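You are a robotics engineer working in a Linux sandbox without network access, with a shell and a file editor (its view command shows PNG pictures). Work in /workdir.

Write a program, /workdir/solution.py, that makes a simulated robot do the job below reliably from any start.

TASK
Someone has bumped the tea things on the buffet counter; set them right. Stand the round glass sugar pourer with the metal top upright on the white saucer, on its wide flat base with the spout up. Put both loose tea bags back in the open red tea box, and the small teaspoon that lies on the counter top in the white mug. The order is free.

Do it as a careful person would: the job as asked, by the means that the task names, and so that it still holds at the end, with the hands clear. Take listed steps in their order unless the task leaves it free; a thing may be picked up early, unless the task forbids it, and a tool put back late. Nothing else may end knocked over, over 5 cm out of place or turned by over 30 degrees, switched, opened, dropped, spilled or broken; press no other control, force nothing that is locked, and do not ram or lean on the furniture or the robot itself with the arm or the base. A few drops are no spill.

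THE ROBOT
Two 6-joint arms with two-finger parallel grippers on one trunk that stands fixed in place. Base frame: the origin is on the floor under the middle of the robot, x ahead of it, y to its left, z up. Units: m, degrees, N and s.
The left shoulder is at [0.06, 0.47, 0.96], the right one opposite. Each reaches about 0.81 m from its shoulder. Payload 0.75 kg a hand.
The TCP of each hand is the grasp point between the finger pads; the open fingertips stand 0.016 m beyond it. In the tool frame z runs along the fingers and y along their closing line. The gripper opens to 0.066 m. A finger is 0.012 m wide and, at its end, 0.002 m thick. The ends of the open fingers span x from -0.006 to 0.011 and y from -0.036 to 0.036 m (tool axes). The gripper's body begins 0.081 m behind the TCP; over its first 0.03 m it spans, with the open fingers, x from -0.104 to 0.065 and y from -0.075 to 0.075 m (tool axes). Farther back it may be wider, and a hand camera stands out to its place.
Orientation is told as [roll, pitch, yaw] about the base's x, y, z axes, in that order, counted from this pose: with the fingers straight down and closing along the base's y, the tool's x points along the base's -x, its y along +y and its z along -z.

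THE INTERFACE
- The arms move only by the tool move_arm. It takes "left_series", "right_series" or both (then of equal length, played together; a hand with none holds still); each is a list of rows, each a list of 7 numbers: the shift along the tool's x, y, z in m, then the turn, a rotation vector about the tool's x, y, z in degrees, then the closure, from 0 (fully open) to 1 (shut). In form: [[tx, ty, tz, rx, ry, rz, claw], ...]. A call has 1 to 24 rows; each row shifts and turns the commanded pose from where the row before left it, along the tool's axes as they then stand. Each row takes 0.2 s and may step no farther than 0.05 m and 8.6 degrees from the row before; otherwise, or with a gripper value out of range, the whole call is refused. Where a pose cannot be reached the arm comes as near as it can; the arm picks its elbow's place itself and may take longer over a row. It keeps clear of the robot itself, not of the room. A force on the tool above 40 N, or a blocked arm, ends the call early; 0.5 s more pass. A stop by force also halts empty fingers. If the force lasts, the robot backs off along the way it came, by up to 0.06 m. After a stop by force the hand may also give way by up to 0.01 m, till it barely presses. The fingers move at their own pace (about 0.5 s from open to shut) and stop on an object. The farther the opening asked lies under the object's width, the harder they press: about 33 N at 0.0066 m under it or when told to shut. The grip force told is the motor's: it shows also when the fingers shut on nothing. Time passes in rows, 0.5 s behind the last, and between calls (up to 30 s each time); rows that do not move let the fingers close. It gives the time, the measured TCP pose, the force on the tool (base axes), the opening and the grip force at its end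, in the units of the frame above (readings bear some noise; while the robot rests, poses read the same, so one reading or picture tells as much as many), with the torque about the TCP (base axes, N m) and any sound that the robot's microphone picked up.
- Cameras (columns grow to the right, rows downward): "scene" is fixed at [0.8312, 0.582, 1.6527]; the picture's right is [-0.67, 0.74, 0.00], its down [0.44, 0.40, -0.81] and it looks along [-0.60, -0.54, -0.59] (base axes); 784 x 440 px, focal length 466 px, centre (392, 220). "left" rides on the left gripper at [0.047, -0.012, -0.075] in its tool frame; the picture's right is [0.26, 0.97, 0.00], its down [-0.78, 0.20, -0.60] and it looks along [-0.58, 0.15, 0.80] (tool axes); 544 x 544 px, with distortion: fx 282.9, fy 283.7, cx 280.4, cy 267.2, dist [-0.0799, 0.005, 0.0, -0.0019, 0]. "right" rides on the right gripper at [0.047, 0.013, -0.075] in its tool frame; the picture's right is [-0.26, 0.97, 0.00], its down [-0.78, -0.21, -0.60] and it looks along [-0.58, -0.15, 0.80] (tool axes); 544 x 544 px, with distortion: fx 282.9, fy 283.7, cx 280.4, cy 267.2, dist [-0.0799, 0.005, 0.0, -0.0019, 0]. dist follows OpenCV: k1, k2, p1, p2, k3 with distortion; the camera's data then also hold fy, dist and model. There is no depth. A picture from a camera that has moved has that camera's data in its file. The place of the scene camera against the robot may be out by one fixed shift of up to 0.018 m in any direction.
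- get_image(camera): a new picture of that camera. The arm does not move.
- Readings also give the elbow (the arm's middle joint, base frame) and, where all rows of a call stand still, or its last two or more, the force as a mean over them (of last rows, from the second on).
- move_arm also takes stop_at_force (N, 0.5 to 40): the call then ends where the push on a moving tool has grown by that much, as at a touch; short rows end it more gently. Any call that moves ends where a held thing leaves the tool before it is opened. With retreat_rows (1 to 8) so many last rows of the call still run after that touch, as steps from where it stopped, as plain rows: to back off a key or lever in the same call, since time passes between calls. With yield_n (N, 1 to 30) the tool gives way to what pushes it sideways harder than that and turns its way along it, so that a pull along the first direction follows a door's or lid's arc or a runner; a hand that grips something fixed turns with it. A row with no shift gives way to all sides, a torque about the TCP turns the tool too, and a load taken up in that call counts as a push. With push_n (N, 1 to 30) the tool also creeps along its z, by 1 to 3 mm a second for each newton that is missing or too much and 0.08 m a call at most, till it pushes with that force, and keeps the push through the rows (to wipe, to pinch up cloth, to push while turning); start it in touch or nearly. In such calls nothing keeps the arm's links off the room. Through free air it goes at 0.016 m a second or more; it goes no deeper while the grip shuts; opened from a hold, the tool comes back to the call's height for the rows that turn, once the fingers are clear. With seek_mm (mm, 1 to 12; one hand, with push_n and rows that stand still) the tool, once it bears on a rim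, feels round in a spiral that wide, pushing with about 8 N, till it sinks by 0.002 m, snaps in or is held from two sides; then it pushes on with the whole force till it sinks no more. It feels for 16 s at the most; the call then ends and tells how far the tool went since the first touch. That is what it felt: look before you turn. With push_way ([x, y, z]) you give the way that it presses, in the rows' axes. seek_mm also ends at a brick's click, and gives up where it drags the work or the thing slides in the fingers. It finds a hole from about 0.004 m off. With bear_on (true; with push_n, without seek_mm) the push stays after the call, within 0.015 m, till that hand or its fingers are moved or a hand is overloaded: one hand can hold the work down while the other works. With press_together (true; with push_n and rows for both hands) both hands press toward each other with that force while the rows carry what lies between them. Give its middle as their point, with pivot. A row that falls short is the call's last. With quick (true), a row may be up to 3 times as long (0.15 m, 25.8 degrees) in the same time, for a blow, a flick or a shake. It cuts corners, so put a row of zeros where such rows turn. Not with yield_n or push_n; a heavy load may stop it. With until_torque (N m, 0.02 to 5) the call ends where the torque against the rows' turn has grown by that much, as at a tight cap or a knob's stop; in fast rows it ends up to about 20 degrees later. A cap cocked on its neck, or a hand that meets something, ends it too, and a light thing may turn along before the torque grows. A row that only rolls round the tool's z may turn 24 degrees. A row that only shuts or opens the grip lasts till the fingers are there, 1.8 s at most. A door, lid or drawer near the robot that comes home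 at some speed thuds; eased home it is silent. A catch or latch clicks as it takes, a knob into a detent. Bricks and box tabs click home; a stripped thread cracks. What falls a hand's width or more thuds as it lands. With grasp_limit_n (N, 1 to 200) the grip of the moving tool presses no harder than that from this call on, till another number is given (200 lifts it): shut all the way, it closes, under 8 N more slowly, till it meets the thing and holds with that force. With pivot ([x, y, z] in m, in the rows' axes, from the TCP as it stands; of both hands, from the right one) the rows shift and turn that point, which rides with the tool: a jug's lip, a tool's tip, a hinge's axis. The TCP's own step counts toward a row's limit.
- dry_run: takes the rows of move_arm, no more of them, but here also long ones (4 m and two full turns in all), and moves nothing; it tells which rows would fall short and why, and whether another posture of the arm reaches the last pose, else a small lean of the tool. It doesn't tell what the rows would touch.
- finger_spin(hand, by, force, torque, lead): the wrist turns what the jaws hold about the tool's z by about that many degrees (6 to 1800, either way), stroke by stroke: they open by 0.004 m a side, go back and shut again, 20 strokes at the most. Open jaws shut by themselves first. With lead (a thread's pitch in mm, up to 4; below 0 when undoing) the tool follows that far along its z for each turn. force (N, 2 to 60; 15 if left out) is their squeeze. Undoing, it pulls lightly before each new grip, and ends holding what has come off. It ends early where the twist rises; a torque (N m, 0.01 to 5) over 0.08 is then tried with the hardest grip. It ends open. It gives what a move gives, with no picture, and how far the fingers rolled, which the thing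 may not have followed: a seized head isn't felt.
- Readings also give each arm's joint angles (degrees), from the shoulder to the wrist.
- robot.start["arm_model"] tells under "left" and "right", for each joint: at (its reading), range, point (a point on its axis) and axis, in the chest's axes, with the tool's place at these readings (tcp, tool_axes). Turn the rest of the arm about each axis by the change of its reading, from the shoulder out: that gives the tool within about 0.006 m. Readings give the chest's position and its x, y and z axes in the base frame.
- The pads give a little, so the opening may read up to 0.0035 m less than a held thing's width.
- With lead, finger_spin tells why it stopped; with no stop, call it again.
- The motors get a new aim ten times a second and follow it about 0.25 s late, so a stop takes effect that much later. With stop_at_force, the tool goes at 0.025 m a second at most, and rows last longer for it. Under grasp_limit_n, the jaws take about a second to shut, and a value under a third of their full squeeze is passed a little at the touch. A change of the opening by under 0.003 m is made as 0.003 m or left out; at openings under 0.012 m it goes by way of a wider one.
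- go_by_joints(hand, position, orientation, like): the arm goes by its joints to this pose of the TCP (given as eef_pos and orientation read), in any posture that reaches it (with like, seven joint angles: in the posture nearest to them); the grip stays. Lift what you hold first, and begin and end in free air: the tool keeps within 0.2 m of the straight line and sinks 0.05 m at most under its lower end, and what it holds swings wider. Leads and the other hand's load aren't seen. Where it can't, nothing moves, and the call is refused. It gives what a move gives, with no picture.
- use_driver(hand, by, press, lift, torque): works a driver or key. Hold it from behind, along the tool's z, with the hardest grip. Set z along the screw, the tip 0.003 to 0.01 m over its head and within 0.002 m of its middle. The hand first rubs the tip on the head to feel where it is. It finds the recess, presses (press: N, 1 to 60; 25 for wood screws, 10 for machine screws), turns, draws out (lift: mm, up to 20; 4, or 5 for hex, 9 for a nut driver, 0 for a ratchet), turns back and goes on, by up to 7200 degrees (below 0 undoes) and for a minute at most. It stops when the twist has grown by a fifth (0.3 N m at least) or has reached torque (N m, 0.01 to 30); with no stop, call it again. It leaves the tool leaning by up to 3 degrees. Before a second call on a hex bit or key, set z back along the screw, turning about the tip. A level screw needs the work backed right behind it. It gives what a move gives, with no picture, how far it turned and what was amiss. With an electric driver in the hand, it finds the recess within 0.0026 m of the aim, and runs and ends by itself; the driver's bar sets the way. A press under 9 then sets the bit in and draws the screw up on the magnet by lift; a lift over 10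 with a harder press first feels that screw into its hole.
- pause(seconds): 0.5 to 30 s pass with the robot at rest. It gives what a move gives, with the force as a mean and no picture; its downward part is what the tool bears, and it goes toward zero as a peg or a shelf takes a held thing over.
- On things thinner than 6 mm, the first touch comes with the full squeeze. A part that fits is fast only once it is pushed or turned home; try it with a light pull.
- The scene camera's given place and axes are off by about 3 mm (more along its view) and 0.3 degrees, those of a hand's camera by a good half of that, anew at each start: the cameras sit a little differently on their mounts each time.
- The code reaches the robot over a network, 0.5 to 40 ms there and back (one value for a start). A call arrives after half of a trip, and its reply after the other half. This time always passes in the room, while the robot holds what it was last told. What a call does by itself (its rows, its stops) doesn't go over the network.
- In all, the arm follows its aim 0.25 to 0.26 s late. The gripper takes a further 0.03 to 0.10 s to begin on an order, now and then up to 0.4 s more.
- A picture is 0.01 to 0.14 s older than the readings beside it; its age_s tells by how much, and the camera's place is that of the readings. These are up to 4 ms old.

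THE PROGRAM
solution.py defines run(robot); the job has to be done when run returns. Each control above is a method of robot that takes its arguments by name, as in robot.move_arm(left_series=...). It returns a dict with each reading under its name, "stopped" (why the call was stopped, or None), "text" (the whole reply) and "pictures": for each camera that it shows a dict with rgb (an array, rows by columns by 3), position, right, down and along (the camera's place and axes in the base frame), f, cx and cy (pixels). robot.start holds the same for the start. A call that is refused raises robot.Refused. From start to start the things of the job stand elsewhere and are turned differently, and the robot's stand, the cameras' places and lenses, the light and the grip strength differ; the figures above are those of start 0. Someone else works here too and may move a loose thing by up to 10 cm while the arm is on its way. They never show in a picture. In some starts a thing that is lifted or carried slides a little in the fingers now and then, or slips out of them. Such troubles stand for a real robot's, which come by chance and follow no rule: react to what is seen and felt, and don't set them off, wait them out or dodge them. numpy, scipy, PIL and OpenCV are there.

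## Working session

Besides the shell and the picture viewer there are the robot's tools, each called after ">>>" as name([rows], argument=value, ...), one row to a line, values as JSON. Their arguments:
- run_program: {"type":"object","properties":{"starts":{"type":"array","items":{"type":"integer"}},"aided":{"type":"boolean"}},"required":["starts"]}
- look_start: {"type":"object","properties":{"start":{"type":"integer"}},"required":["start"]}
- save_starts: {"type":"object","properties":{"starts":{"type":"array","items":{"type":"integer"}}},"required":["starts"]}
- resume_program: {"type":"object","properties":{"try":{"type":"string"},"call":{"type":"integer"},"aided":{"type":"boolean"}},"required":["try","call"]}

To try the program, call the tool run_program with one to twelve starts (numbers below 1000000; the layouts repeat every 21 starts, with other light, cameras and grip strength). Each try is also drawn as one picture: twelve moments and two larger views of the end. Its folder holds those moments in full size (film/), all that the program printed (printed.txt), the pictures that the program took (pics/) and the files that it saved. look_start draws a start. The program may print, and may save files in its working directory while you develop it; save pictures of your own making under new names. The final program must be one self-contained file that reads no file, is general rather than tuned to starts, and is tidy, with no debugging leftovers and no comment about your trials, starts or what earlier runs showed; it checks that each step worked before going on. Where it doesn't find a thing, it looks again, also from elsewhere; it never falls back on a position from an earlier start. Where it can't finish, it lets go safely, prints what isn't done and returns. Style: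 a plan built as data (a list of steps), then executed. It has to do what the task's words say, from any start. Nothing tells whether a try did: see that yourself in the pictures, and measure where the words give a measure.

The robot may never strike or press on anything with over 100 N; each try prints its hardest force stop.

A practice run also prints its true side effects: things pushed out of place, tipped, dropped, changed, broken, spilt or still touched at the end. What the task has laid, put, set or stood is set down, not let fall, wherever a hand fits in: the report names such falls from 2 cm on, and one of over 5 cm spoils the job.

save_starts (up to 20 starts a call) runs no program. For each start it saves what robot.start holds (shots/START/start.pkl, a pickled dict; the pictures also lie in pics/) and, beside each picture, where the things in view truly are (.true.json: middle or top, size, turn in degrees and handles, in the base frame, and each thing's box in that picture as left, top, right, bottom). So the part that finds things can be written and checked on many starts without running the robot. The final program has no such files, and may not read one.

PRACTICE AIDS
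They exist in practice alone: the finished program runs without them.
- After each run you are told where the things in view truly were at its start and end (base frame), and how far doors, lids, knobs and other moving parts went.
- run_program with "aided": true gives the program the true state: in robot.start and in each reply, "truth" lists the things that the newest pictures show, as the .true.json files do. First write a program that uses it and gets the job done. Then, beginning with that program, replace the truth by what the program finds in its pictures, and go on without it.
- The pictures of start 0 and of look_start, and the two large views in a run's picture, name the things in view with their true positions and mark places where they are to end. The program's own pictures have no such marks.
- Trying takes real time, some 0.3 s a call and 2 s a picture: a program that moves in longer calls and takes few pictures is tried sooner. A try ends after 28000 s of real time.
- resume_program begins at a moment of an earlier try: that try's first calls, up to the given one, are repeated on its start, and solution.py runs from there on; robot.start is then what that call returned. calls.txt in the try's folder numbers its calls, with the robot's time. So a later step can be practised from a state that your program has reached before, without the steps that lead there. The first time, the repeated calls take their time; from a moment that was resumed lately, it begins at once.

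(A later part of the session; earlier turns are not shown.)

```bash
cd /workdir && cat src/55_plan.py src/57_ways.py
```

```text
# ---------------------------------------------------------------- planning

def block(low, high, spacing=0.009):
    """Points on the faces of a box, but for the one at its lowest z."""
    axes = [np.linspace(a, b, 1 + math.ceil((b - a) / spacing)) for a, b in zip(low, high)]
    points = np.stack(np.meshgrid(*axes), -1).reshape(-1, 3)
    return points[(points == low)[:, :2].any(1) | (points == high).any(1)]


PALM = np.concatenate([block((-0.026, -0.076, -0.1), (0.026, 0.076, -0.074)),            # rail
                       block((0.04, -0.027, -0.099), (0.067, 0.027, -0.07), 0.01),       # camera
                       block((-0.127, -0.026, -0.155), (-0.055, 0.026, -0.098), 0.015),  # bracket
                       *(ring(0.04, z, 12) for z in (-0.125, -0.155, -0.185, -0.215, -0.24))])
FINGER_SKIN = np.concatenate([FINGER_PARTS[0][:4] + (FINGER_PARTS[0][4:] - FINGER_PARTS[0][:4]) * share
                              for share in np.linspace(0, 1.125, 10)])
FINGER_SKIN = np.r_[FINGER_SKIN, np.linspace(FINGER_SKIN[9::4], FINGER_SKIN[11::4], 5)[1:-1].reshape(-1, 3)]
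PAD = np.array([0.002, 0.0, FINGERTIP])
FREE = (50, 75, 50)     # how far a hand may yaw, tilt and cant for a look


def fingers(opening):
    """Points on both fingers, for one opening or an array of them."""
    finger = FINGER_SKIN + np.multiply.outer(opening, [0, 0.5, 0])[..., None, :]
    return np.concatenate([finger, finger * [1, -1, 1]], -2)


def hand_gaps(space, tools, opening, load=None):
    """How far the points of the hand, and of a load given in its axes, are from touching anything."""
    palm = tools.apply(PALM)
    gaps = [np.minimum(space.gaps(palm), palm[..., 2] - COUNTER) - 0.004, space.gaps(tools.apply(fingers(opening)))]
    return np.concatenate(gaps + ([] if load is None else [space.gaps(tools.apply(load))]), -1)


def crowding(gaps):
    """A cost that is about 15 at a touch and fades within 15 mm."""
    nearness = np.exp(-np.maximum(gaps, -0.006) / 0.005)
    return 12 * nearness.max(-1) + 0.5 * np.maximum(nearness - 0.5, 0).sum(-1)


def strain(arm, q, stretch=7):
    """A cost for joints near their limits and for a stretched elbow; 40 or more beyond the limits."""
    beyond = arm.beyond_limits(q)
    return (np.where(beyond > 0, 40 + 3 * beyond, (np.maximum(beyond + 10, 0) / 5) ** 2)
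            + (np.clip(STRETCHED - q[..., 2], 0, 32) / stretch) ** 2 + (np.clip(30 - q[..., 4], 0, 20) / 20) ** 2)


def cheapest(cost, bounds, start=None, rounds=45):
    """The least value of a cost function of arrays within bounds, and where it is."""
    if start is not None:
        start = np.clip(start, *np.transpose(bounds))
        start += (np.mean(bounds, 1) - start) * 1e-6
    result = optimize.differential_evolution(cost, bounds, x0=start, maxiter=rounds, popsize=12, tol=0.003, seed=0,
                                             recombination=0.85, polish=False, vectorized=True, updating="deferred")
    return result.fun, result.x


def way_in(tools):
    """The upward direction that lies square to the fingers' closing line."""
    across = tools.R[..., 1]
    return unit(UP - across * across[..., 2:])


def route(arm, space, goal, load=None):
    """Paths of joints to a goal: the shoulder lifts the hand as far as it takes to pass over everything."""
    best = None
    for first, last in itertools.product((0, 3, 7, 13, 22, 34), repeat=2):
        stops = [arm.joints, arm.joints - [0, first, 0, 0, 0, 0], goal - [0, last, 0, 0, 0, 0], goal]
        gaps = hand_gaps(space, arm.chain.pose(np.linspace(stops[1], stops[2], 25)), arm.opening, load)
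        cost = crowding(gaps - 0.014).max() + (first + last) / 15
        if best is None or cost < best[0]:
            best = cost, gaps.min(), stops
    _, gap, stops = best
    if gap<.012: note('  route gap',gap,'lift',(stops[0]-stops[1])[1],(stops[3]-stops[2])[1])  #dbg
    if gap < 0:
        raise Trouble(f"the {arm.side} arm has no clear way")
    return [np.linspace(a, b, 13)[1:] for a, b in zip(stops, stops[1:]) if a is not b and np.any(a != b)]


def viewpoint(arm, space, points, near, load=None, freedom=FREE, slope=90):
    """Joints for a clear look at some points, down a slope, with the hand near a pose and turning within freedom."""
    eye = arm.eye(load)

    def poses(x, y, z, yaw, tilt, cant):
        return Pose(near.p + np.stack([x, y, z], -1), rot_z(yaw) @ near.R @ rot_y(tilt) @ rot_x(cant))

    def cost(numbers):
        tools = poses(*numbers)
        rays = (tools @ arm.mount).p[:, None] - points
        hidden = np.any([space.gaps(points + unit(rays) * reach) < 0 for reach in (0.02, 0.04, 0.07, 0.1)], 0)
        seen = eye.sees(eye.project(tools.local(points))) & ~hidden
        ray = rays.mean(1)
        return (20 * (1 - seen.mean(1)) + (np.linalg.norm(ray, axis=1) / 0.16) ** 2
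                + 10 * (1 - np.cos(np.arcsin(unit(ray)[:, 2]) - np.radians(slope)))
                + ((numbers.T / [0.1, 0.1, 0.2, *np.maximum(freedom, 40)]) ** 2).sum(1) + strain(arm, arm.chain.solve(tools))
                + crowding(hand_gaps(space, tools, arm.opening, load) - 0.012)
                + (0 if load is None else 5 * space.risk(tools.apply(load).mean(1))))

    bounds = [(-0.13, 0.13), (-0.13, 0.13), (0, 0.16)] + [(-angle, angle) for angle in freedom]
    value, numbers = cheapest(cost, bounds, rounds=40)
    if value>9: note('  viewpoint',value,numbers)  #dbg
    if value > 50:
        raise Trouble(f"the {arm.side} arm has no place to look from")
    return arm.chain.solve(poses(*numbers))
# ---------------------------------------------------------------- ways to move the things

EASY = 8            # the cost below which no better plan is sought
REGRIP = 18         # the cost of laying a thing down on a free place and taking it anew
HOPELESS = 60       # the cost from which a plan is not tried without a new survey


class Transfer:
    """One arm taking a thing to a target. Subclasses turn a few numbers into the hand's poses to grip and to let go."""
    spin = 0                    # the turn from the thing's length to the tool's x
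    hover = 0.035               # how far before the grip the hand stops for a last look
    clearance = 0.001           # how far over the counter the fingertips close
    sink = 0.0                  # how far beyond its place the thing is lowered
    stretch = 12                # the stretching of the elbow that counts as one unit of cost
    freedom = FREE              # how far the loaded hand may turn for a look

    def __init__(self, arm, thing, target, regrip):
        self.arm, self.thing, self.target, self.regrip = arm, thing, target, regrip
        self.cost = self.grip = self.release = None
        self.hold = None        # the thing's pose in the tool's axes, while it is held
        self.rest = None        # the pose in which it could be put down again
        self.wishes = []        # costs and poses, in the thing's axes, of the grips that a regrip should allow

    def holding(self):
        return self.hold is not None and self.widths[0] < self.arm.opening < self.widths[1]

    def feel(self):
        if not self.holding():
            raise Trouble(f"the {self.thing.name} has slipped out")

    def load(self):
        return self.hold.apply(self.outline)

    def over_target(self):
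        return self.hold is not None and np.linalg.norm(((self.arm.tool @ self.hold).p - self.target.pose.p)[:2]) < 0.06

    def grip_pose(self, height=0.0):
        tool = self.grips(*self.grip)[0]
        return tool.moved(height * way_in(tool))

    def height(self):
        """How far the hand is over its grip."""
        grip = self.grip_pose()
        return (self.arm.tool.p - grip.p) @ way_in(grip)

    def release_pose(self, height=0.0):
        return self.releases(self.hold, *self.release)[0].moved(height * UP)

    def flat_grips(self, along, tilt, cant, opening, flip):
        """Hand poses with the fingertips on the counter, on both sides of a flat thing."""
        heading = self.thing.pose.R @ rot_z(self.spin)
        axes = heading @ rot_x(cant) @ rot_y(tilt) @ DOWNWARD @ rot_z(flip)
        tools = Pose(self.thing.pose.p + np.multiply.outer(along, heading[:, 0]) - axes @ PAD, axes)
        lowest = tools.apply(fingers(opening))[..., 2].min(-1)
        return tools.moved(np.multiply.outer(self.thing.pose.p[2] - lowest, UP))

    def lowered(self, x, y, axes, height):
        """Poses of the thing over places of the target, with its lowest point at given heights."""
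        places = np.stack([x, y, 0 * x], -1)
        lowest = Pose(0 * places, axes).apply(self.outline)[..., 2].min(-1)
        return Pose(self.target.pose.apply(places) + np.multiply.outer(height - lowest, UP), axes)

    def strain(self, *tools):
        """The cost of going through some poses in turn; high where a joint would have to whirl round."""
        q = np.array([self.arm.chain.solve(poses) for poses in tools])
        return strain(self.arm, q, self.stretch).max(0) + (np.abs(np.diff(q, axis=0)).max((0, -1), initial=0) / 45) ** 2

    def travel(self, start, tools):
        return np.abs(self.arm.chain.solve(tools) - self.arm.chain.solve(start)).max(-1) / 150

    def grip_cost(self, space, flip, numbers):
        tools, opening, cost = self.grips(*numbers, flip)
        above = tools.moved(0.04 * way_in(tools))
        gaps = np.minimum(hand_gaps(space, tools, opening), hand_gaps(space, above, opening))
        for bad in self.thing.bad_grips:
            cost = cost + 12 * np.exp(-((tools.R - bad.R) ** 2).sum((-1, -2)) / 0.4 - ((tools.p - bad.p) ** 2).sum(-1) / 0.002)
        return cost + crowding(gaps) + self.strain(tools, above)

    def release_cost(self, space, start, hold, numbers):
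        tools, hold, cost = self.releases(hold, *numbers)
        gaps = hand_gaps(space, tools, self.let_go, hold.apply(self.outline) if self.inside else None)
        return cost + crowding(gaps) + self.strain(tools, tools.moved(self.entry * UP)) + self.travel(start, tools)

    def plan(self, space):
        """Find the cheapest grip with the release that it allows, or one to lay the thing down for a better grip."""
        count = len(self.grip_bounds)

        def total(flip, numbers):
            tools = self.grips(*numbers[:count], flip)[0]
            return (self.grip_cost(space, flip, numbers[:count])
                    + self.release_cost(space, tools, tools.inverse() @ self.thing.pose, numbers[count:]))

        grips = {flip: cheapest(functools.partial(self.grip_cost, space, flip), self.grip_bounds) for flip in (0, 180)}
        self.cost, self.grip = min((cost, (*grip, flip)) for flip, (cost, grip) in grips.items())
        if self.cost > 2 * HOPELESS:
            return self
        plans = []
        for flip, bounds in itertools.product(grips, self.release_bounds):
            cost, both = cheapest(functools.partial(total, flip), self.grip_bounds + bounds, rounds=60)
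            plans.append((cost, (*both[:count], flip), tuple(both[count:])))
        if min(plans)[0] > self.cost + self.regrip:
            self.wishes = list(self.best_grips(space))
            self.regrip += max(0, min(cost for cost, _ in self.wishes) - EASY)
        self.cost, self.grip, self.release = min(*plans, (self.cost + self.regrip, self.grip, min(plans)[2]))
        return self

    def best_grips(self, space):
        """The grips that would suit the target best if the thing lay handy: their costs and poses in its axes."""
        count, back = len(self.grip_bounds), self.thing.pose.inverse()

        def total(flip, numbers):
            tools, _, cost = self.grips(*numbers[:count], flip)
            return cost + self.release_cost(space, self.arm.tool, (back @ tools).inverse(), numbers[count:])

        for flip, bounds in itertools.product((0, 180), self.release_bounds):
            cost, both = cheapest(functools.partial(total, flip), self.grip_bounds + bounds, rounds=30)
            yield cost, back @ self.grips(*both[:count], flip)[0]

    def plan_release(self, space):
        """Find the cheapest release of the thing as it is held; returns its cost."""
        cost = functools.partial(self.release_cost, space, self.arm.tool, self.hold)
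        plans = [cheapest(cost, bounds, self.release) for bounds in self.release_bounds]
        cost, self.release = min(plans, key=operator.itemgetter(0))
        return cost

    def free_place(self, space):
        """The hand's pose to put the thing down on the counter, with room around it and for the next grip."""
        def poses(x, y, yaw):
            return Pose(self.rest.p + np.stack([x, y, 0 * x], -1), rot_z(yaw) @ self.rest.R) @ self.hold.inverse()

        def hand_cost(tools, opening):
            return crowding(hand_gaps(space, tools, opening)) + self.strain(tools, tools.moved(0.03 * UP))

        def cost(numbers):
            tools = poses(*numbers)
            outline = tools.apply(self.load())
            inland = space.corner.local(outline)[..., :2].min(-1) + 0.015
            wishes = [cost + hand_cost(tools @ self.hold @ grip, self.let_go + 0.01) for cost, grip in self.wishes]
            return (crowding((np.minimum(space.gaps(outline), inland) - 0.015) / 2) + hand_cost(tools, self.let_go)
                    + np.min(wishes or [0], 0).clip(0, 40) + ((numbers.T / [0.07, 0.07, 70]) ** 2).sum(1))

        value, numbers = cheapest(cost, [(-0.15, 0.15), (-0.15, 0.15), (-120, 120)])
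        note('  free cost',value,numbers,np.array([c for c,_ in self.wishes]).round())  #dbg
        return poses(*numbers)

    def close(self, height):
        """Shut the fingers on the thing; where they catch on something, a little higher."""
        for lift in (0.0015, 0.003, 0.0045, None):
            self.arm.shut(self.force)
            if self.arm.opening < self.widths[1] or lift is None:
                break
            note('  stalled',self.arm.opening)  #dbg
            self.arm.go_through(self.grip_pose(height + lift), speed=0.1)
        self.hold = self.arm.tool.inverse() @ self.thing.pose

    def lift(self, space):
        """Draw the thing out from under whatever overhangs it and away from the counter's edge, and raise it."""
        start, way = self.arm.tool, way_in(self.arm.tool)
        shifts = np.concatenate([ring(length, 0, 12) for length in (0, 0.01, 0.02, 0.035, 0.05)])
        ends, halfway = (Pose(start.p + share * shifts, np.tile(start.R, (len(shifts), 1, 1))) for share in (1, 0.5))
        cost = (crowding(hand_gaps(space, ends, self.arm.opening, self.load()) + 0.003)
                + crowding(hand_gaps(space, halfway, self.arm.opening)) + 30 * space.risk(ends.apply(self.load())).mean(1)
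                + self.strain(ends.moved(0.04 * way)) + np.linalg.norm(shifts, axis=1) / 0.008)
        clear = ends.pick(cost.argmin()).moved(0.002 * way)
        if cost.argmin()>12: note('  escape',clear.p-start.p,cost.min(),cost[0])  #dbg
        self.rest = Pose(self.thing.pose.p * [1, 1, 0] + UP * (COUNTER + 0.003), self.thing.pose.R)
        self.arm.go_through(clear, clear.moved(0.04 * way), speed=0.3)

    def prepare(self):
        """Get ready for the last way down."""


class BagToBox(Transfer):
    """The soft bag is pinched across its width and lowered into the box."""
    widths, force, let_go, entry, inside = (0.001, 0.012), 15, 0.05, 0.065, True
    outline = np.concatenate([elements(rectangle(0.028, 0.012, z), 0.008)[0] for z in (0.001, 0.013)]
                             + [rectangle(0.024, 0.008, -0.009)])       # its free end may droop
    grip_bounds = [(-0.0135, 0.0135), (-45, 45), (-4, 4), (0.05, FULL_OPENING)]
    release_bounds = [[(-0.03, 0.03), (-0.012, 0.012), (0.022, 0.042), yaw, tilt, (-45, 45)]
                      for yaw in ((-140, -40), (40, 140)) for tilt in ((-85, -40), (40, 85))]

    def grips(self, along, tilt, cant, opening, flip):
        cost = (along / 0.025) ** 2 + (tilt / 50) ** 2 + (cant / 2.5) ** 2 + (FULL_OPENING - opening) / 0.01
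        return self.flat_grips(along, tilt, cant, opening, flip), opening, cost

    def releases(self, hold, x, y, drop, yaw, tilt, cant):
        axes = self.target.pose.R @ rot_z(yaw) @ rot_x(cant) @ rot_y(tilt) @ rot_z(-self.spin)
        bags = self.lowered(x, y, axes, BOX_FLOOR + drop)
        return bags @ hold.inverse(), hold, (bags.p[..., 2] - COUNTER - 0.055) / 0.005


class BagToBoxByItsEnds(BagToBox):
    let_go, spin = 0.062, 90
    outline = np.concatenate([elements(rectangle(0.018, 0.022, z), 0.008)[0] for z in (0.001, 0.016)])
    grip_bounds = [(-0.002, 0.002), (-45, 45), (-4, 4), (FULL_OPENING, FULL_OPENING)]

    def grips(self, *numbers):
        tools, opening, cost = super().grips(*numbers)
        return tools, opening, cost + 8

    def best_grips(self, space):
        return BagToBox(self.arm, self.thing, self.target, self.regrip).best_grips(space)


class SpoonToMug(Transfer):
    """The spoon is taken by its handle and stood in the mug, bowl first."""
    widths, force, let_go, entry, inside = (0.0005, 0.014), 30, 0.02, 0.1, True
    clearance = 0.0005
    outline = np.r_[spoon_bowl(1, 0.008, 10), elements(SPOON_BACK, 0.008)[0]]
    grip_bounds = [(-0.045, 0.015), (-50, 50), (-14, 14), (0.016, 0.03)]
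    release_bounds = [[(-0.018, 0.018), (-0.018, 0.018), (0.004, 0.03), (yaw - 80, yaw + 80), (-25, 25), (-25, 25)]
                      for yaw in (-120, 0, 120)]

    def grips(self, along, tilt, cant, opening, flip):
        cost = ((along + 0.025) / 0.02) ** 2 + (tilt / 50) ** 2 + (cant / 8) ** 2 + (0.03 - opening) / 0.01
        return self.flat_grips(along, tilt, cant, opening, flip), opening, cost

    def releases(self, hold, x, y, drop, yaw, tilt, cant):
        """The bowl goes to x and y. A handle that has rolled onto its flat side leaves the bowl's place in doubt."""
        spoons = self.lowered(x, y, rot_z(yaw) @ rot_x(cant) @ rot_y(90 + tilt), MUG_FLOOR + drop)
        spoons = spoons.moved(-spoons.R @ [0.055, 0, 0.006] * [1, 1, 0])
        rolled = self.hold is not None and self.arm.opening < 0.003
        return spoons @ hold.inverse(), hold, (drop / 0.005 + (np.maximum(drop - 0.015, 0) / 0.004) ** 2
                                               + (np.hypot(x, y) / 0.012) ** 2 + REGRIP * rolled)

    def close(self, height):
        """Canted fingers leave the counter as they close, so the hand follows them down before the last bit."""
        wide = self.grip
        self.grip = (*wide[:3], 0.01, wide[4])
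        self.arm.set_opening(0.013, still=2)
        self.arm.go_through(self.grip_pose(height), speed=0.1)
        super().close(height)
        self.grip = wide


class PourerToSaucer(Transfer):
    """The pourer is held lightly by its neck, so that it swings upright under its own weight, and carried firmly."""
    widths, force, let_go, entry, inside = (0.047, 0.061), 6, FULL_OPENING, 0.032, False
    hover, clearance, sink, stretch, freedom = 0.045, 0.0, 0.003, 7, (25, 3, 3)
    outline = np.concatenate([ring(radius, z, 12) for radius, z in ((0.034, -POURER_END), (0.032, -0.035), (0.03, 0))])
    grip_bounds = [(0.043, 0.056), (-60, 60), (-48, 48), (0.003, 0.013), (-90, 90)]
    swing_bounds = [(0.008, 0.05), (-0.1, 0.1), (-0.1, 0.1), (-60, 60), (-80, 80)]
    tilts = np.arange(-60, 61, 5)
    drift = 0.0     # how far it has moved toward the camera's side of the fingers by swinging up

    def grips(self, along, tilt, cant, depth, yaw, flip):
        pourer = self.thing.pose
        heading = rot_z(yaw) if pourer.R[2, 2] > 0.7 else rot_z(bearing(pourer.R[:, 2])) @ rot_x(cant)
        neck = Pose(pourer.apply(np.multiply.outer(along, UP)), heading @ rot_y(tilt) @ DOWNWARD @ rot_z(flip))
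        tools = neck @ LEVEL.moved(np.multiply.outer(depth, UP) - PAD)
        palm = pourer.local(tools.apply(PALM))
        beside = np.hypot(palm[..., 0], palm[..., 1]) - np.interp(palm[..., 2], (-POURER_END, 0.05), (0.034, 0.026))
        gaps = np.concatenate([np.maximum(beside, np.abs(palm[..., 2]) - POURER_END) - 0.002,
                               tools.apply(fingers(FULL_OPENING))[..., 2] - COUNTER + 0.008], -1)
        too_low = np.maximum(0.043 - pourer.local(neck.p + neck.R[..., 2] * np.asarray(depth)[..., None])[..., 2], 0)
        return tools, FULL_OPENING, (crowding(gaps) + (tilt / 50) ** 2 + (cant / 20) ** 2 + (too_low / 0.004) ** 2
                                     + ((along - 0.047) / 0.008) ** 2 + ((0.013 - depth) / 0.006) ** 2)

    @staticmethod
    def pivot(hold):
        """Where the fingers cross the pourer's axis: how far along it, and the point in the tool's axes."""
        along = ((PAD - hold.p) * hold.R[..., 2]).sum(-1)
        return along, hold.p + hold.R[..., 2] * along[..., None]

    def hanging(self, hold, base, yaw, tilt):
        """Poses of the hand, and of the pourer in it, when that hangs with its base at a place.

        In fingers that crossed it askew, it slides down as it comes straight."""
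        pourer = UPRIGHT_POURER.rest.moved(base)
        along, pivot = self.pivot(hold)
        along = along + 0.017 * np.abs(hold.R[..., 1, 2])
        neck = Pose(pourer.p + np.multiply.outer(along, UP), rot_z(yaw) @ rot_y(tilt) @ DOWNWARD)
        tools = neck @ LEVEL.moved(-pivot)
        return tools, tools.inverse() @ pourer

    def releases(self, hold, yaw, tilt):
        aim = self.target.pose.p + rot_z(yaw) @ [self.drift, 0, SAUCER_WELL]
        return *self.hanging(hold, aim, yaw, tilt), (tilt / 60) ** 2

    def swing(self, start, out, x, y, tilt, turned):
        """The hand's poses as it backs out along the fingers, then levels, turns and rises; and the hold after that."""
        yaw, cant = bearing(start.R[..., 1]) - 90, np.degrees(np.arcsin(start.R[..., 2, 1]))
        leaning = rot_x(-cant) @ rot_z(-yaw) @ start.R @ DOWNWARD
        lean = np.degrees(np.arctan2(leaning[..., 0, 2], leaning[..., 0, 0]))
        base = np.stack([self.thing.pose.p[0] + x, self.thing.pose.p[1] + y, COUNTER + 0.038 + 0 * x], -1)
        end, hold = self.hanging(start.inverse() @ self.thing.pose, base, yaw + turned, tilt)
        first = start.p + out[..., None] * way_in(start)
        return [Pose(first + (end.p - first) * share,
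                     rot_z(yaw + turned * share) @ rot_x(cant * max(0, 1 - 1.5 * share))
                     @ rot_y(lean + (tilt - lean) * share) @ DOWNWARD) for share in np.linspace(0, 1, 5)], hold

    def trailing(self, start, tools):
        """Points on the pourer's axis while its base slides over the counter toward the place under its neck."""
        along, pivot = self.pivot(start.inverse() @ self.thing.pose)
        neck, length = (tools @ LEVEL.moved(pivot)).p, along + POURER_END
        rise = np.clip((neck[..., 2] - COUNTER) / np.hypot(length, 0.034), 0, 1)
        slope = np.where(rise < 1, np.arcsin(rise) - np.arctan2(0.034, length), np.pi / 2)[..., None]
        side = np.sign(np.cross(start.R[..., 1], UP) @ self.thing.pose.R[:, 2])[..., None]
        axis = side * unit(np.cross(tools.R[..., 1], UP)) * np.cos(slope) + way_in(tools) * np.sin(slope)
        return neck[:, None] - axis[:, None] * np.array([[0.03], [0.06], [0.09]])

    def ending(self, space, start):
        """For each tilt of the hand, the cost of setting the pourer on the saucer with it."""
        yaws, tilts = np.meshgrid(np.arange(-180, 180, 10), self.tilts)
        costs = self.release_cost(space, start, start.inverse() @ self.thing.pose, (yaws.ravel(), tilts.ravel()))
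        return np.minimum(costs.reshape(yaws.shape).min(1), self.regrip)

    def swing_cost(self, space, start, ending, numbers):
        way, hold = self.swing(start, *numbers)
        rubbing = [np.maximum(0.035 - space.gaps(self.trailing(start, tools)).min(-1), 0) / 0.004 for tools in way[1:]]
        return (sum(crowding(hand_gaps(space, tools, FULL_OPENING - 0.01)) for tools in way) / 2
                + np.square(rubbing).sum(0) + crowding(space.gaps((way[-1] @ hold).apply(self.outline)))
                + self.strain(*way) + np.interp(numbers[3], self.tilts, ending)
                + ((numbers.T / [0.05, 0.05, 0.05, 200, 60]) ** 2).sum(1))

    def plan(self, space):
        """Find the cheapest grip, with the swing that it allows."""
        count = len(self.grip_bounds)

        def total(flip, ending, numbers):
            return (self.grip_cost(space, flip, numbers[:count])
                    + self.swing_cost(space, self.grips(*numbers[:count], flip)[0], ending, numbers[count:]))

        plans = []
        for flip in (0, 180):
            grip = cheapest(functools.partial(self.grip_cost, space, flip), self.grip_bounds)[1]
            tool = self.grips(*grip, flip)[0]
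            ending = self.ending(space, tool)
            swing = cheapest(functools.partial(self.swing_cost, space, tool, ending), self.swing_bounds, rounds=20)[1]
            cost, both = cheapest(functools.partial(total, flip, ending), self.grip_bounds + self.swing_bounds,
                                  np.r_[grip, swing], rounds=60)
            plans.append((cost, (*both[:count], flip)))
        self.cost, self.grip = min(plans)
        return self

    def lift(self, space):
        start = self.arm.tool
        cost = functools.partial(self.swing_cost, space, start, self.ending(space, start))
        value, numbers = cheapest(cost, self.swing_bounds)
        way, self.hold = self.swing(start, *numbers)
        note('  swing',value,numbers,'elbow',[int(self.arm.chain.solve(t)[2]) for t in [start]+way])  #dbg
        self.drift = 0.0045 if self.thing.shape is POURER else 0.0
        self.thing.shape = UPRIGHT_POURER
        self.rest = UPRIGHT_POURER.rest.moved((way[-1] @ self.hold).p * [1, 1, 0] + UP * COUNTER)
        self.release_bounds = [[(yaw - 80, yaw + 80), (numbers[3] - 3, numbers[3] + 3)] for yaw in (-120, 0, 120)]
        self.arm.go_through(*way, speed=0.25)
        self.arm.send([], still=5)
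        self.arm.shut(20)

    def prepare(self):
        self.arm.shut(self.force)
```

```bash
cd /workdir && cat src/58_world.py src/60_job.py
```

```text
# ---------------------------------------------------------------- knowing where things are

THINGS = (("saucer", SAUCER), ("mug", MUG), ("tea box", BOX), ("sugar pourer", POURER, UPRIGHT_POURER),
          ("first tea bag", BAG), ("second tea bag", BAG), ("teaspoon", SPOON))
WORKSPACE = (0.2, -0.5), (0.78, 0.5)


class World:
    """The things of the job, the counter and what else stands on it."""

    def __init__(self):
        self.things = {name: Thing(name, *shapes) for name, *shapes in THINGS}
        self.corner = None
        self.clutter = np.zeros(GROUND.shape[:2])
        self.fixtures = self.clutter    # the clutter as it was when no thing was missing

    def placed(self, *without):
        return [thing for thing in self.things.values() if thing.pose is not None and thing not in without]

    def heights(self, base, *without):
        return np.max([base] + [thing.heights() for thing in self.placed(*without)], 0)

    def space(self, *without):
        return Space(self.heights(self.clutter, *without), self.clutter, self.corner)

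    def fits(self, shape, find, others, views):
        """Whether a thing can be where it seems to be: in sight, on the counter, and not where something else is."""
        trial = Thing("", shape, pose=find.pose)
        heights = others if find.score > 1.6 * shape.enough else np.maximum(others, self.fixtures)
        covered = heights[trial.heights() > 0] > COUNTER
        seen = np.any([view.sees(view.project(trial.outline())) for view in views], 0)
        on_counter = self.corner is None or self.corner.local(trial.pose.p)[:2].min() > 0
        return covered.mean() < 0.4 and seen.mean() > 0.75 and on_counter

    def sightings(self, thing, shape, views, low, high, least=1.0):
        """Good fits of a thing in a shape: on the counter within a rectangle, or on the saucer."""
        saucer = self.things["saucer"]
        places = [((low, high, 10 if shape is SPOON else 6, COUNTER), [thing])]
        if saucer.pose is not None and shape.edges not in (saucer_edges, mug_edges, box_edges):
            middle = saucer.pose.p[:2]
            places.append(((middle - 0.06, middle + 0.06, 2, COUNTER + SAUCER_WELL), [thing, saucer]))
        for place, without in places:
            others = self.heights(0 * self.clutter, *without)
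            for find in search(shape, views, *place):
                if find.score > least * shape.enough and self.fits(shape, find, others, views):
                    yield find
        if thing.pose is not None and shape is thing.shape and thing.pose.p[2] < COUNTER + shape.rest.p[2] + 0.02:
            again = nearby(shape, thing.pose, views)
            if again.score > shape.enough * (0.75 if again.pose.gap(thing.pose)[0] < 0.005 else 1):
                yield again._replace(score=1.3 * again.score)

    def find(self, thing, views, reach=None, least=1.0):
        """Look for a thing in some views, within reach of its last place or anywhere; tells whether it is there."""
        low, high = WORKSPACE if reach is None else (thing.pose.p[:2] - reach, thing.pose.p[:2] + reach)
        best = 0, None, None
        for shape in thing.shapes if reach is None else [thing.shape]:
            for find in self.sightings(thing, shape, views, low, high, least) if best[0] < 1.2 else ():
                doubts = sum(np.linalg.norm(find.pose.p - place) < 0.015 for place in thing.doubts)
                best = max(best, (find.score / shape.enough * 0.7 ** doubts, shape, find.pose), key=lambda fit: fit[0])
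        merit, shape, pose = best
        note('  find',thing.name,round(merit,2),'' if not merit else (pose.p.round(3),int(bearing(pose.R[:,2 if shape is POURER else 0]))),'' if not merit or thing.pose is None else np.array(pose.gap(thing.pose)))  #dbg
        if merit:
            stayed = reach is not None and pose.gap(thing.pose)[1] < 1
            thing.shape, thing.pose = shape, with_ear(pose, views) if shape is MUG and not stayed else pose
        return merit > 0

    def update(self, views):
        """Find the things and the free space anew, and see what is done. Things in the box or mug needn't show."""
        spoon, mug, pourer = (self.things[name] for name in ("teaspoon", "mug", "sugar pourer"))
        for thing in sorted(self.things.values(), key=lambda thing: thing.done and thing.shape is BAG):
            if thing is not spoon and not self.find(thing, views, least=1.0 if thing.done else 0.72):
                thing.pose = None
            if thing.shape is BAG and thing.pose is not None:
                thing.done = False
        if not self.placed():
            raise Trouble("none of the things is to be seen")
        pourer.done = self.pourer_stands(views)
        spoon.done = spoon.done or bool(spoon.faults) and mug.pose is not None and self.spoon_is_in(spoon, mug, views)
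        self.corner = counter_corner(views, self.placed())
        self.clutter = clutter_heights(views, self.placed(), self.corner)
        if all(thing.done or thing.pose is not None for thing in self.things.values() if thing is not spoon):
            self.fixtures = self.clutter
        if spoon.done: self.find(Thing('ghost spoon',SPOON),views,least=0.3)  #dbg
        if self.find(spoon, views, least=1.0 if spoon.done else 0.85):
            spoon.done = False
        elif not spoon.done:
            spoon.pose = None

    def watch_neighbours(self, thing, view):
        """On the first way to a thing, raise Trouble if a close view misses a bulky one beside it."""
        for other in () if thing.faults else self.placed(thing):
            ray = view.pose.p - other.outline().mean(0)
            in_sight = np.linalg.norm(ray) < 0.25 and ray[2] > 0.06 and view.share(other.outline()) > 0.25
            if in_sight and other.shape.level > 0.01:
                note('  neighbour',other.name,round(nearby(other.shape, other.pose, [view], 0.002).score/other.shape.enough,2),round(view.share(other.outline()),2),ray.round(2))  #dbg
                if nearby(other.shape, other.pose, [view], 0.002).score < 0.35 * other.shape.enough:
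                    raise Trouble(f"the {other.name} is not where it was")

    def bag_is_in(self, bag, box, views):
        """A bag sinks out of sight in the box: it counts as inside if the box stands and no bag has come to lie by it."""
        bag.pose = None
        if not self.find(box, views, 0.03):
            return False
        return not any(self.sightings(bag, BAG, views, box.pose.p[:2] - 0.13, box.pose.p[:2] + 0.13))

    def spoon_is_in(self, spoon, mug, views):
        """Whether a view from close above the mug shows the spoon's handle in it."""
        self.find(mug, views, 0.03)
        rim = mug.pose.apply(ring(0.04, MUG_HEIGHT))
        for view in views:
            ray = view.pose.p - rim.mean(0)
            if view.share(rim) > 0.7 and np.linalg.norm(ray) < 0.3 and unit(ray)[2] > 0.5:
                find = spoon_in(nearby(MUG, mug.pose, [view]).pose, view)
                note('  spoon in mug',find.score)  #dbg
                if find.score > 0.33:
                    spoon.pose = find.pose
                    return True
        return False

    def pourer_is_on(self, pourer, saucer, views):
        pourer.shape, pourer.pose = UPRIGHT_POURER, UPRIGHT_POURER.rest.moved(saucer.pose.p + UP * SAUCER_WELL)
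        self.find(saucer, views, 0.03)
        return self.find(pourer, views, 0.05) and self.pourer_stands(views)

    def pourer_stands(self, views):
        """Whether the pourer stands level in the saucer's well; after some tries a little less is asked."""
        pourer, saucer = self.things["sugar pourer"], self.things["saucer"]
        if pourer.shape is not UPRIGHT_POURER or pourer.pose is None or saucer.pose is None:
            return False
        outward = (pourer.pose.p - saucer.pose.p) * [1, 1, 0]
        note('  stands',outward*1000,lean(pourer.pose,outward,views))  #dbg
        return (np.linalg.norm(outward) < 0.005
                or np.linalg.norm(outward) < 0.015 and lean(pourer.pose, outward, views) < 5 + len(pourer.faults))
# ---------------------------------------------------------------- the job

class Goal(NamedTuple):
    """What a step is to bring about, and how that is seen."""
    target: str
    reached: callable       # World's test, given the thing, the target and some views
    sights: np.ndarray      # the points to look at for it, in the target's frame
    slope: float            # how steeply to look down at them


class Step(NamedTuple):
    text: str
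    thing: str
    ways: tuple
    goal: Goal


IN_BOX = Goal("tea box", World.bag_is_in, np.r_[elements(rectangle(0.064, 0.025, BOX_HEIGHT), 0.025)[0],
                                                elements(rectangle(0.1, 0.07, 0), 0.05)[0]], 90)
IN_MUG = Goal("mug", World.spoon_is_in, np.r_[ring(0.05, 0.13, 10), ring(0.02, 0.02, 10)], 90)
ON_SAUCER = Goal("saucer", World.pourer_is_on, np.r_[ring(0.06, 0.02, 10), ring(0.03, 0.14, 10)], 45)

PLAN = [
    Step("put the first tea bag in the tea box", "first tea bag", (BagToBox, BagToBoxByItsEnds), IN_BOX),
    Step("put the second tea bag in the tea box", "second tea bag", (BagToBox, BagToBoxByItsEnds), IN_BOX),
    Step("put the teaspoon in the mug", "teaspoon", (SpoonToMug,), IN_MUG),
    Step("stand the sugar pourer on the saucer", "sugar pourer", (PourerToSaucer,), ON_SAUCER),
]
# Places of the right hand for the survey, with its lean and roll; the left hand's are their mirror image.
SURVEY = (((0.42, -0.38, 1.15), 40, -150), ((0.50, -0.20, 1.15), 25, -150), ((0.38, -0.12, 1.15), 20, -70),
          ((0.32, -0.16, 1.15), 5, 30), ((0.25, -0.18, 1.16), 50, 130), ((0.40, 0.0, 1.18), 45, 150),
          ((0.50, -0.20, 1.15), 30, 150))
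TRIES = 6           # for each step
FAULTS = (Trouble, ValueError, cv2.error)


class Job:
    def __init__(self, robot):
        self.arms = {side: Arm(robot, side) for side in ("left", "right")}
        self.calibration = Calibration({side: arm.chain for side, arm in self.arms.items()})
        self.calibrated = False
        self.world = World()

    # ---- looking

    def look(self, arm, load=None):
        view = arm.look(load)
        view.pose = self.calibration.camera(view)[0]
        return view

    def look_round(self, variation):
        """Pictures of the whole counter from both hands."""
        views = []
        for arm, mirror in ((self.arms["left"], -1), (self.arms["right"], 1)):
            arm.synchronise()
            arm.set_opening(FULL_OPENING)
            for place, lean, roll in SURVEY:
                place = np.add(place, np.multiply(variation, (0.02, -0.04, 0.01))) * [1, mirror, 1]
                goal = arm.chain.solve(arm.leaning(place, lean, roll * mirror * (1 - 0.15 * variation)))
                arm.follow(np.linspace(arm.joints, goal, 11)[1:], still=3)
                views.append(self.look(arm))
            arm.follow(np.linspace(arm.joints, arm.home + arm.offsets, 11)[1:])
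        return views

    def calibrate(self, views):
        """Learn the arms' errors from the pictures: by their features first, then also by the things in them."""
        for view in views:
            self.calibration.add(view)
        matches = self.calibration.solve()
        note('matches',matches)  #dbg
        if min(matches.values()) < 60:
            raise Trouble("the hand cameras' pictures do not match")
        for _ in range(2):
            found = [thing for thing in self.world.things.values() if thing.shape is not SPOON
                     and self.world.find(thing, views, None if thing.pose is None else 0.01)]
            marks = [landmark(thing.shape, thing.pose, views) for thing in found]
            self.calibration.landmarks = [mark for mark in marks if len(mark[1]) > 1]
            self.calibration.solve()
        for side, arm in self.arms.items():
            arm.offsets = self.calibration.joint_offsets(side)
            note(side,arm.offsets,self.calibration.errors[side][6:9]*1000)  #dbg
        self.calibrated = True

    def survey(self, variation):
        """Look over the counter: where the things are, and whether what was done still holds."""
        self.park()
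        views = self.look_round(variation)
        try:
            if not self.calibrated:
                self.calibrate(views)
            self.world.update(views)
        finally:
            for view in views:
                view.cache.clear()

    def look_at(self, arm, space, points, near, load=None, **options):
        goal = viewpoint(arm, space, points, near, load, **options)
        arm.follow(*route(arm, space, goal, load), still=3, speed=1 if load is None else 0.6)
        return self.look(arm, load)

    def locate(self, arm, space, thing, near, load=None, **options):
        """Have a fresh look at a thing, and at its surroundings if it isn't there; tells whether it has stayed."""
        before = thing.pose
        views = [self.look_at(arm, space, thing.outline(), near, load, **options)]
        shifts = list(ring(0.07, 0.0, 3)[:3])
        while not self.world.find(thing, views, 0.12):
            if not shifts:
                thing.doubts.append(before.p)
                raise Trouble(f"the {thing.name} is not where it was")
            shift = shifts.pop()
            points = before.p + shift + ring(0.07, thing.shape.level, 16)
            views.append(self.look_at(arm, space, points, near.moved(shift + 0.04 * UP), load, **options))
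        if thing.shape is POURER:
            # One picture tells poorly where the lying pourer is along its length, so that is left to a survey.
            if thing.pose.gap(before)[0] > 0.02:
                raise Trouble(f"the {thing.name} has been moved")
            thing.pose = thing.pose @ LEVEL.moved(UP * thing.pose.local(before.p))
        if load is None:
            self.world.watch_neighbours(thing, views[-1])
        distance, angle = thing.pose.gap(before)
        return distance < 0.008 and angle < 6

    def confirm(self, arm, thing, load=None):
        """Whether a thing is still in its place, as far as the hand sees it from where it is."""
        view = self.look(arm, load)
        if load is None:
            self.world.watch_neighbours(thing, view)
        if view.share(thing.outline()) < 0.18:
            note('  confirm',thing.name,'out of sight')  #dbg
            return True
        find = nearby(thing.shape, thing.pose, [view], 0.002)
        note('  confirm',thing.name,find.score,np.array(find.pose.gap(thing.pose)))  #dbg
        return find.score > thing.shape.enough * 0.65 and find.pose.gap(thing.pose)[0] < 0.005

    def check(self, step, arm):
        """Whether a step has worked, by a look at its target and, in doubt, another from elsewhere."""
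        thing, target = self.world.things[step.thing], self.world.things[step.goal.target]
        space, sights = self.world.space(), target.pose.apply(step.goal.sights)
        arm.set_opening(FULL_OPENING)
        for near in (arm.tool, arm.leaning(arm.tool.p, 20, np.clip(arm.joints[5], -140, 140))):
            view = self.look_at(arm, space, sights, near, slope=step.goal.slope)
            note('  check view',unit(view.pose.p-sights.mean(0)).round(2),round(np.linalg.norm(view.pose.p-sights.mean(0)),2),view.sees(view.project(sights)).mean())  #dbg
            if step.goal.reached(self.world, thing, target, [view]):
                return True
        return False

    # ---- moving a thing

    def choose(self, step, *without):
        """The cheapest transfer for a step, if need be as if some other things were gone."""
        thing, target = self.world.things[step.thing], self.world.things[step.goal.target]
        for missing in (thing, target):
            if missing.pose is None:
                raise Trouble(f"the {missing.name} is not to be seen")
        space, middle, transfers = self.world.space(thing, *without), (thing.pose.p + target.pose.p) / 2, []
        arms = sorted(self.arms.values(), key=lambda arm: np.linalg.norm(middle - arm.chain.shoulder))
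        for arm, way in itertools.product(arms, step.ways):
            transfers.append(way(arm, thing, target, REGRIP + 6 * len(thing.faults)).plan(space))
            note(' plan',arm.side,way.__name__,round(transfers[-1].cost,1),np.array(transfers[-1].grip).round(3),len(without))  #dbg
            if transfers[-1].cost < EASY:
                break
        best = min(transfers, key=lambda transfer: transfer.cost); t,op,c=best.grips(*best.grip); note('  gripgap',round(1000*hand_gaps(space,t,op).min(),1),best.arm.chain.solve(t).round())  #dbg
        return min(transfers, key=lambda transfer: transfer.cost)

    def bring(self, arm, space, goal, load=None):
        arm.follow(*route(arm, space, arm.chain.solve(goal), load), speed=0.7 if load is None else 0.5, still=2)
        arm.settle(goal, 0.0025)

    def approach(self, transfer):
        """Bring the open hand over a thing; tells whether that is still there to be taken as planned."""
        arm, thing, space = transfer.arm, transfer.thing, self.world.space(transfer.thing)
        for wary in (True, False):
            arm.set_opening(FULL_OPENING)
            if not self.locate(arm, space, thing, transfer.grip_pose(0.06)):
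                return False
            arm.set_opening(transfer.grips(*transfer.grip)[1])
            self.bring(arm, space, transfer.grip_pose(transfer.hover))
            if not wary or self.confirm(arm, thing):
                return True

    def take(self, transfer, deeper):
        """Go down to a thing, grip it and lift it; tells whether the fingers caught it."""
        arm, thing = transfer.arm, transfer.thing
        overhang = 0.005 - self.world.corner.local(transfer.grip_pose().apply(PAD))[:2].min()
        height = transfer.clearance - deeper - np.clip(overhang / 4, 0, 0.008)
        arm.go_through(transfer.grip_pose(0.012), speed=0.25)
        arm.settle(transfer.grip_pose(0.012))
        arm.go_through(transfer.grip_pose(height), speed=0.12)
        note('  down',((arm.tool.p-transfer.grip_pose().p)*1000).round(1),arm.force,int(arm.joints[2]))  #dbg
        if transfer.height() > 0.0055:
            thing.bad_grips.append(transfer.grip_pose())
            raise Trouble(f"something holds the hand up over the {thing.name}")
        if transfer.height() > transfer.clearance + 0.0012:
            height -= transfer.height() - transfer.clearance - 0.0005
            arm.go_through(transfer.grip_pose(height), speed=0.1)
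        transfer.close(height)
        note('  shut',arm.opening,arm.reply[arm.side+'_finger_force'],((arm.tool.p-transfer.grip_pose().p)*1000).round(1))  #dbg
        if not transfer.holding():
            self.let_go(transfer)
            return False
        transfer.lift(self.world.space(thing))
        spy('lifted',transfer)  #dbg
        transfer.feel()
        return True

    def set_down(self, transfer, release):
        """Lower the thing to a pose of the hand, let go and rise."""
        arm = transfer.arm
        transfer.prepare()
        arm.go_through(release.moved(-transfer.sink * UP), speed=0.2)
        note('  set',((arm.tool.p-release.p)*1000).round(1),arm.opening,arm.force)  #dbg
        spy('set',transfer,self.look(arm))  #dbg
        transfer.feel()
        transfer.thing.pose, transfer.hold = release @ transfer.hold, None
        arm.set_opening(transfer.let_go, still=4)
        arm.rise(0.07)

    def deliver(self, transfer):
        arm, target, wary = transfer.arm, transfer.target, True
        for _ in range(4):
            space, load = self.world.space(transfer.thing), transfer.load()
            cost = transfer.plan_release(space)
            note('  release',round(cost,1),transfer.release.round(3),'el',int(arm.chain.solve(transfer.release_pose())[2]))  #dbg
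            if cost > transfer.regrip + 1:
                raise Trouble(f"the {transfer.thing.name} needs another grip")
            if self.locate(arm, space, target, transfer.release_pose(transfer.entry), load, freedom=transfer.freedom):
                self.bring(arm, space, transfer.release_pose(transfer.entry), load)
                spy('above',transfer)  #dbg
                transfer.feel()
                if not wary or self.confirm(arm, target, load):
                    return self.set_down(transfer, transfer.release_pose())
                wary = False
        raise Trouble(f"the {target.name} does not stay in its place")

    def let_go(self, transfer):
        """Open the fingers and draw them back."""
        arm, transfer.hold = transfer.arm, None
        arm.set_opening(max(transfer.let_go, arm.opening), still=3)
        arm.rise(0.05, way_in(arm.tool))

    def back_off(self, transfer):
        """Put down what the hand holds, on a free place or else right below it, and get clear."""
        arm = transfer.arm
        if transfer.rest is not None and transfer.hold is not None:
            transfer.thing.pose = None
            arm.shut(transfer.force)
        for _ in range(3):
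            if transfer.rest is not None and transfer.holding():
                with contextlib.suppress(Trouble):
                    space = self.world.space(transfer.thing)
                    place = transfer.free_place(space)
                    note('  free place',(place@transfer.hold).p,transfer.rest.p,np.array((place@transfer.hold).gap(transfer.rest)))  #dbg
                    self.bring(arm, space, place.moved(0.03 * UP), transfer.load())
                    self.set_down(transfer, place)
        if transfer.rest is not None and transfer.holding():
            with contextlib.suppress(Trouble):
                arm.go_through(arm.tool.moved(UP * (COUNTER - arm.tool.apply(transfer.load())[:, 2].min())), speed=0.1)
        with contextlib.suppress(Trouble):
            self.let_go(transfer)

    def perform(self, step, transfer):
        """Do a step, planning anew when its thing has been moved or missed."""
        thing, misses = transfer.thing, 0
        for _ in range(7):
            if transfer.cost > HOPELESS + 12 * len(thing.faults):
                raise Trouble(f"no hand gets at the {thing.name}")
            self.park(but=transfer.arm)
            try:
                if not self.approach(transfer):
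                    transfer = self.choose(step)
                    continue
                if not self.take(transfer, 0.0015 * misses):
                    misses += 1
                    if misses == 3:
                        break
                    transfer = self.choose(step)
                    continue
                self.deliver(transfer)
            except FAULTS as fault:
                note('TROUBLE',fault,len(transfer.arm.robot.log))  #dbg
                lost_over_target = transfer.over_target()
                self.back_off(transfer)
                if not lost_over_target or thing.pose is not None:
                    raise
            thing.done = self.check(step, transfer.arm)
            spy('after',transfer)  #dbg
            if not thing.done:
                raise Trouble(f"the {thing.name} is not seen at the {step.goal.target}")
            return
        thing.doubts.append(thing.pose.p)
        thing.bad_grips.append(transfer.grip_pose())
        raise Trouble(f"the fingers do not catch the {thing.name}")

    def park(self, but=None):
        for arm in self.arms.values():
            if arm is not but and np.abs(arm.reading - arm.home).max() > 10:
                home = arm.home + arm.offsets
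                arm.follow(*([[home]] if self.world.corner is None else route(arm, self.world.space(), home)))

    # ---- the plan

    def pending(self):
        """The steps that are left; those that have failed again and again come last."""
        things = self.world.things
        steps = [step for step in PLAN if not things[step.thing].done and len(things[step.thing].faults) < TRIES]
        return sorted(steps, key=lambda step: len(things[step.thing].faults) // 2)

    def work(self, steps):
        """Do steps in their order, till one fails. A thing that the others hem in is taken after them."""
        put_off = set()
        while steps:
            step = steps.pop(0)
            note(step.text,len(self.arms['left'].robot.log))  #dbg
            others = [self.world.things[other.thing] for other in steps]
            try:
                transfer = self.choose(step)
                if (others and step.thing not in put_off and transfer.cost > 2 * EASY
                        and self.choose(step, *others).cost < transfer.cost - 5):
                    put_off.add(step.thing)
                    steps.append(step)
                else:
                    self.perform(step, transfer)
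            except FAULTS as fault:
                note('FAULT',fault)  #dbg
                if not isinstance(fault,Trouble): import traceback; note(traceback.format_exc())  #dbg
                return self.world.things[step.thing].faults.append(fault)


def run(robot):
    job = Job(robot)
    failed_surveys = []
    for count in range(TRIES * len(PLAN)):
        try:
            job.survey(count % 2)
        except FAULTS as fault:
            note('FAULT survey',fault)  #dbg
            if not isinstance(fault,Trouble): import traceback; note(traceback.format_exc())  #dbg
            failed_surveys.append(fault)
            if len(failed_surveys) < 3:
                continue
            break
        if not job.pending():
            break
        job.work(job.pending())
    with contextlib.suppress(*FAULTS):
        job.park()
    for step in PLAN:
        thing = job.world.things[step.thing]
        if not thing.done:
            reasons = thing.faults or failed_surveys or ["it did not hold"]
            print(f"Not done: {step.text} ({reasons[-1]}).")
```

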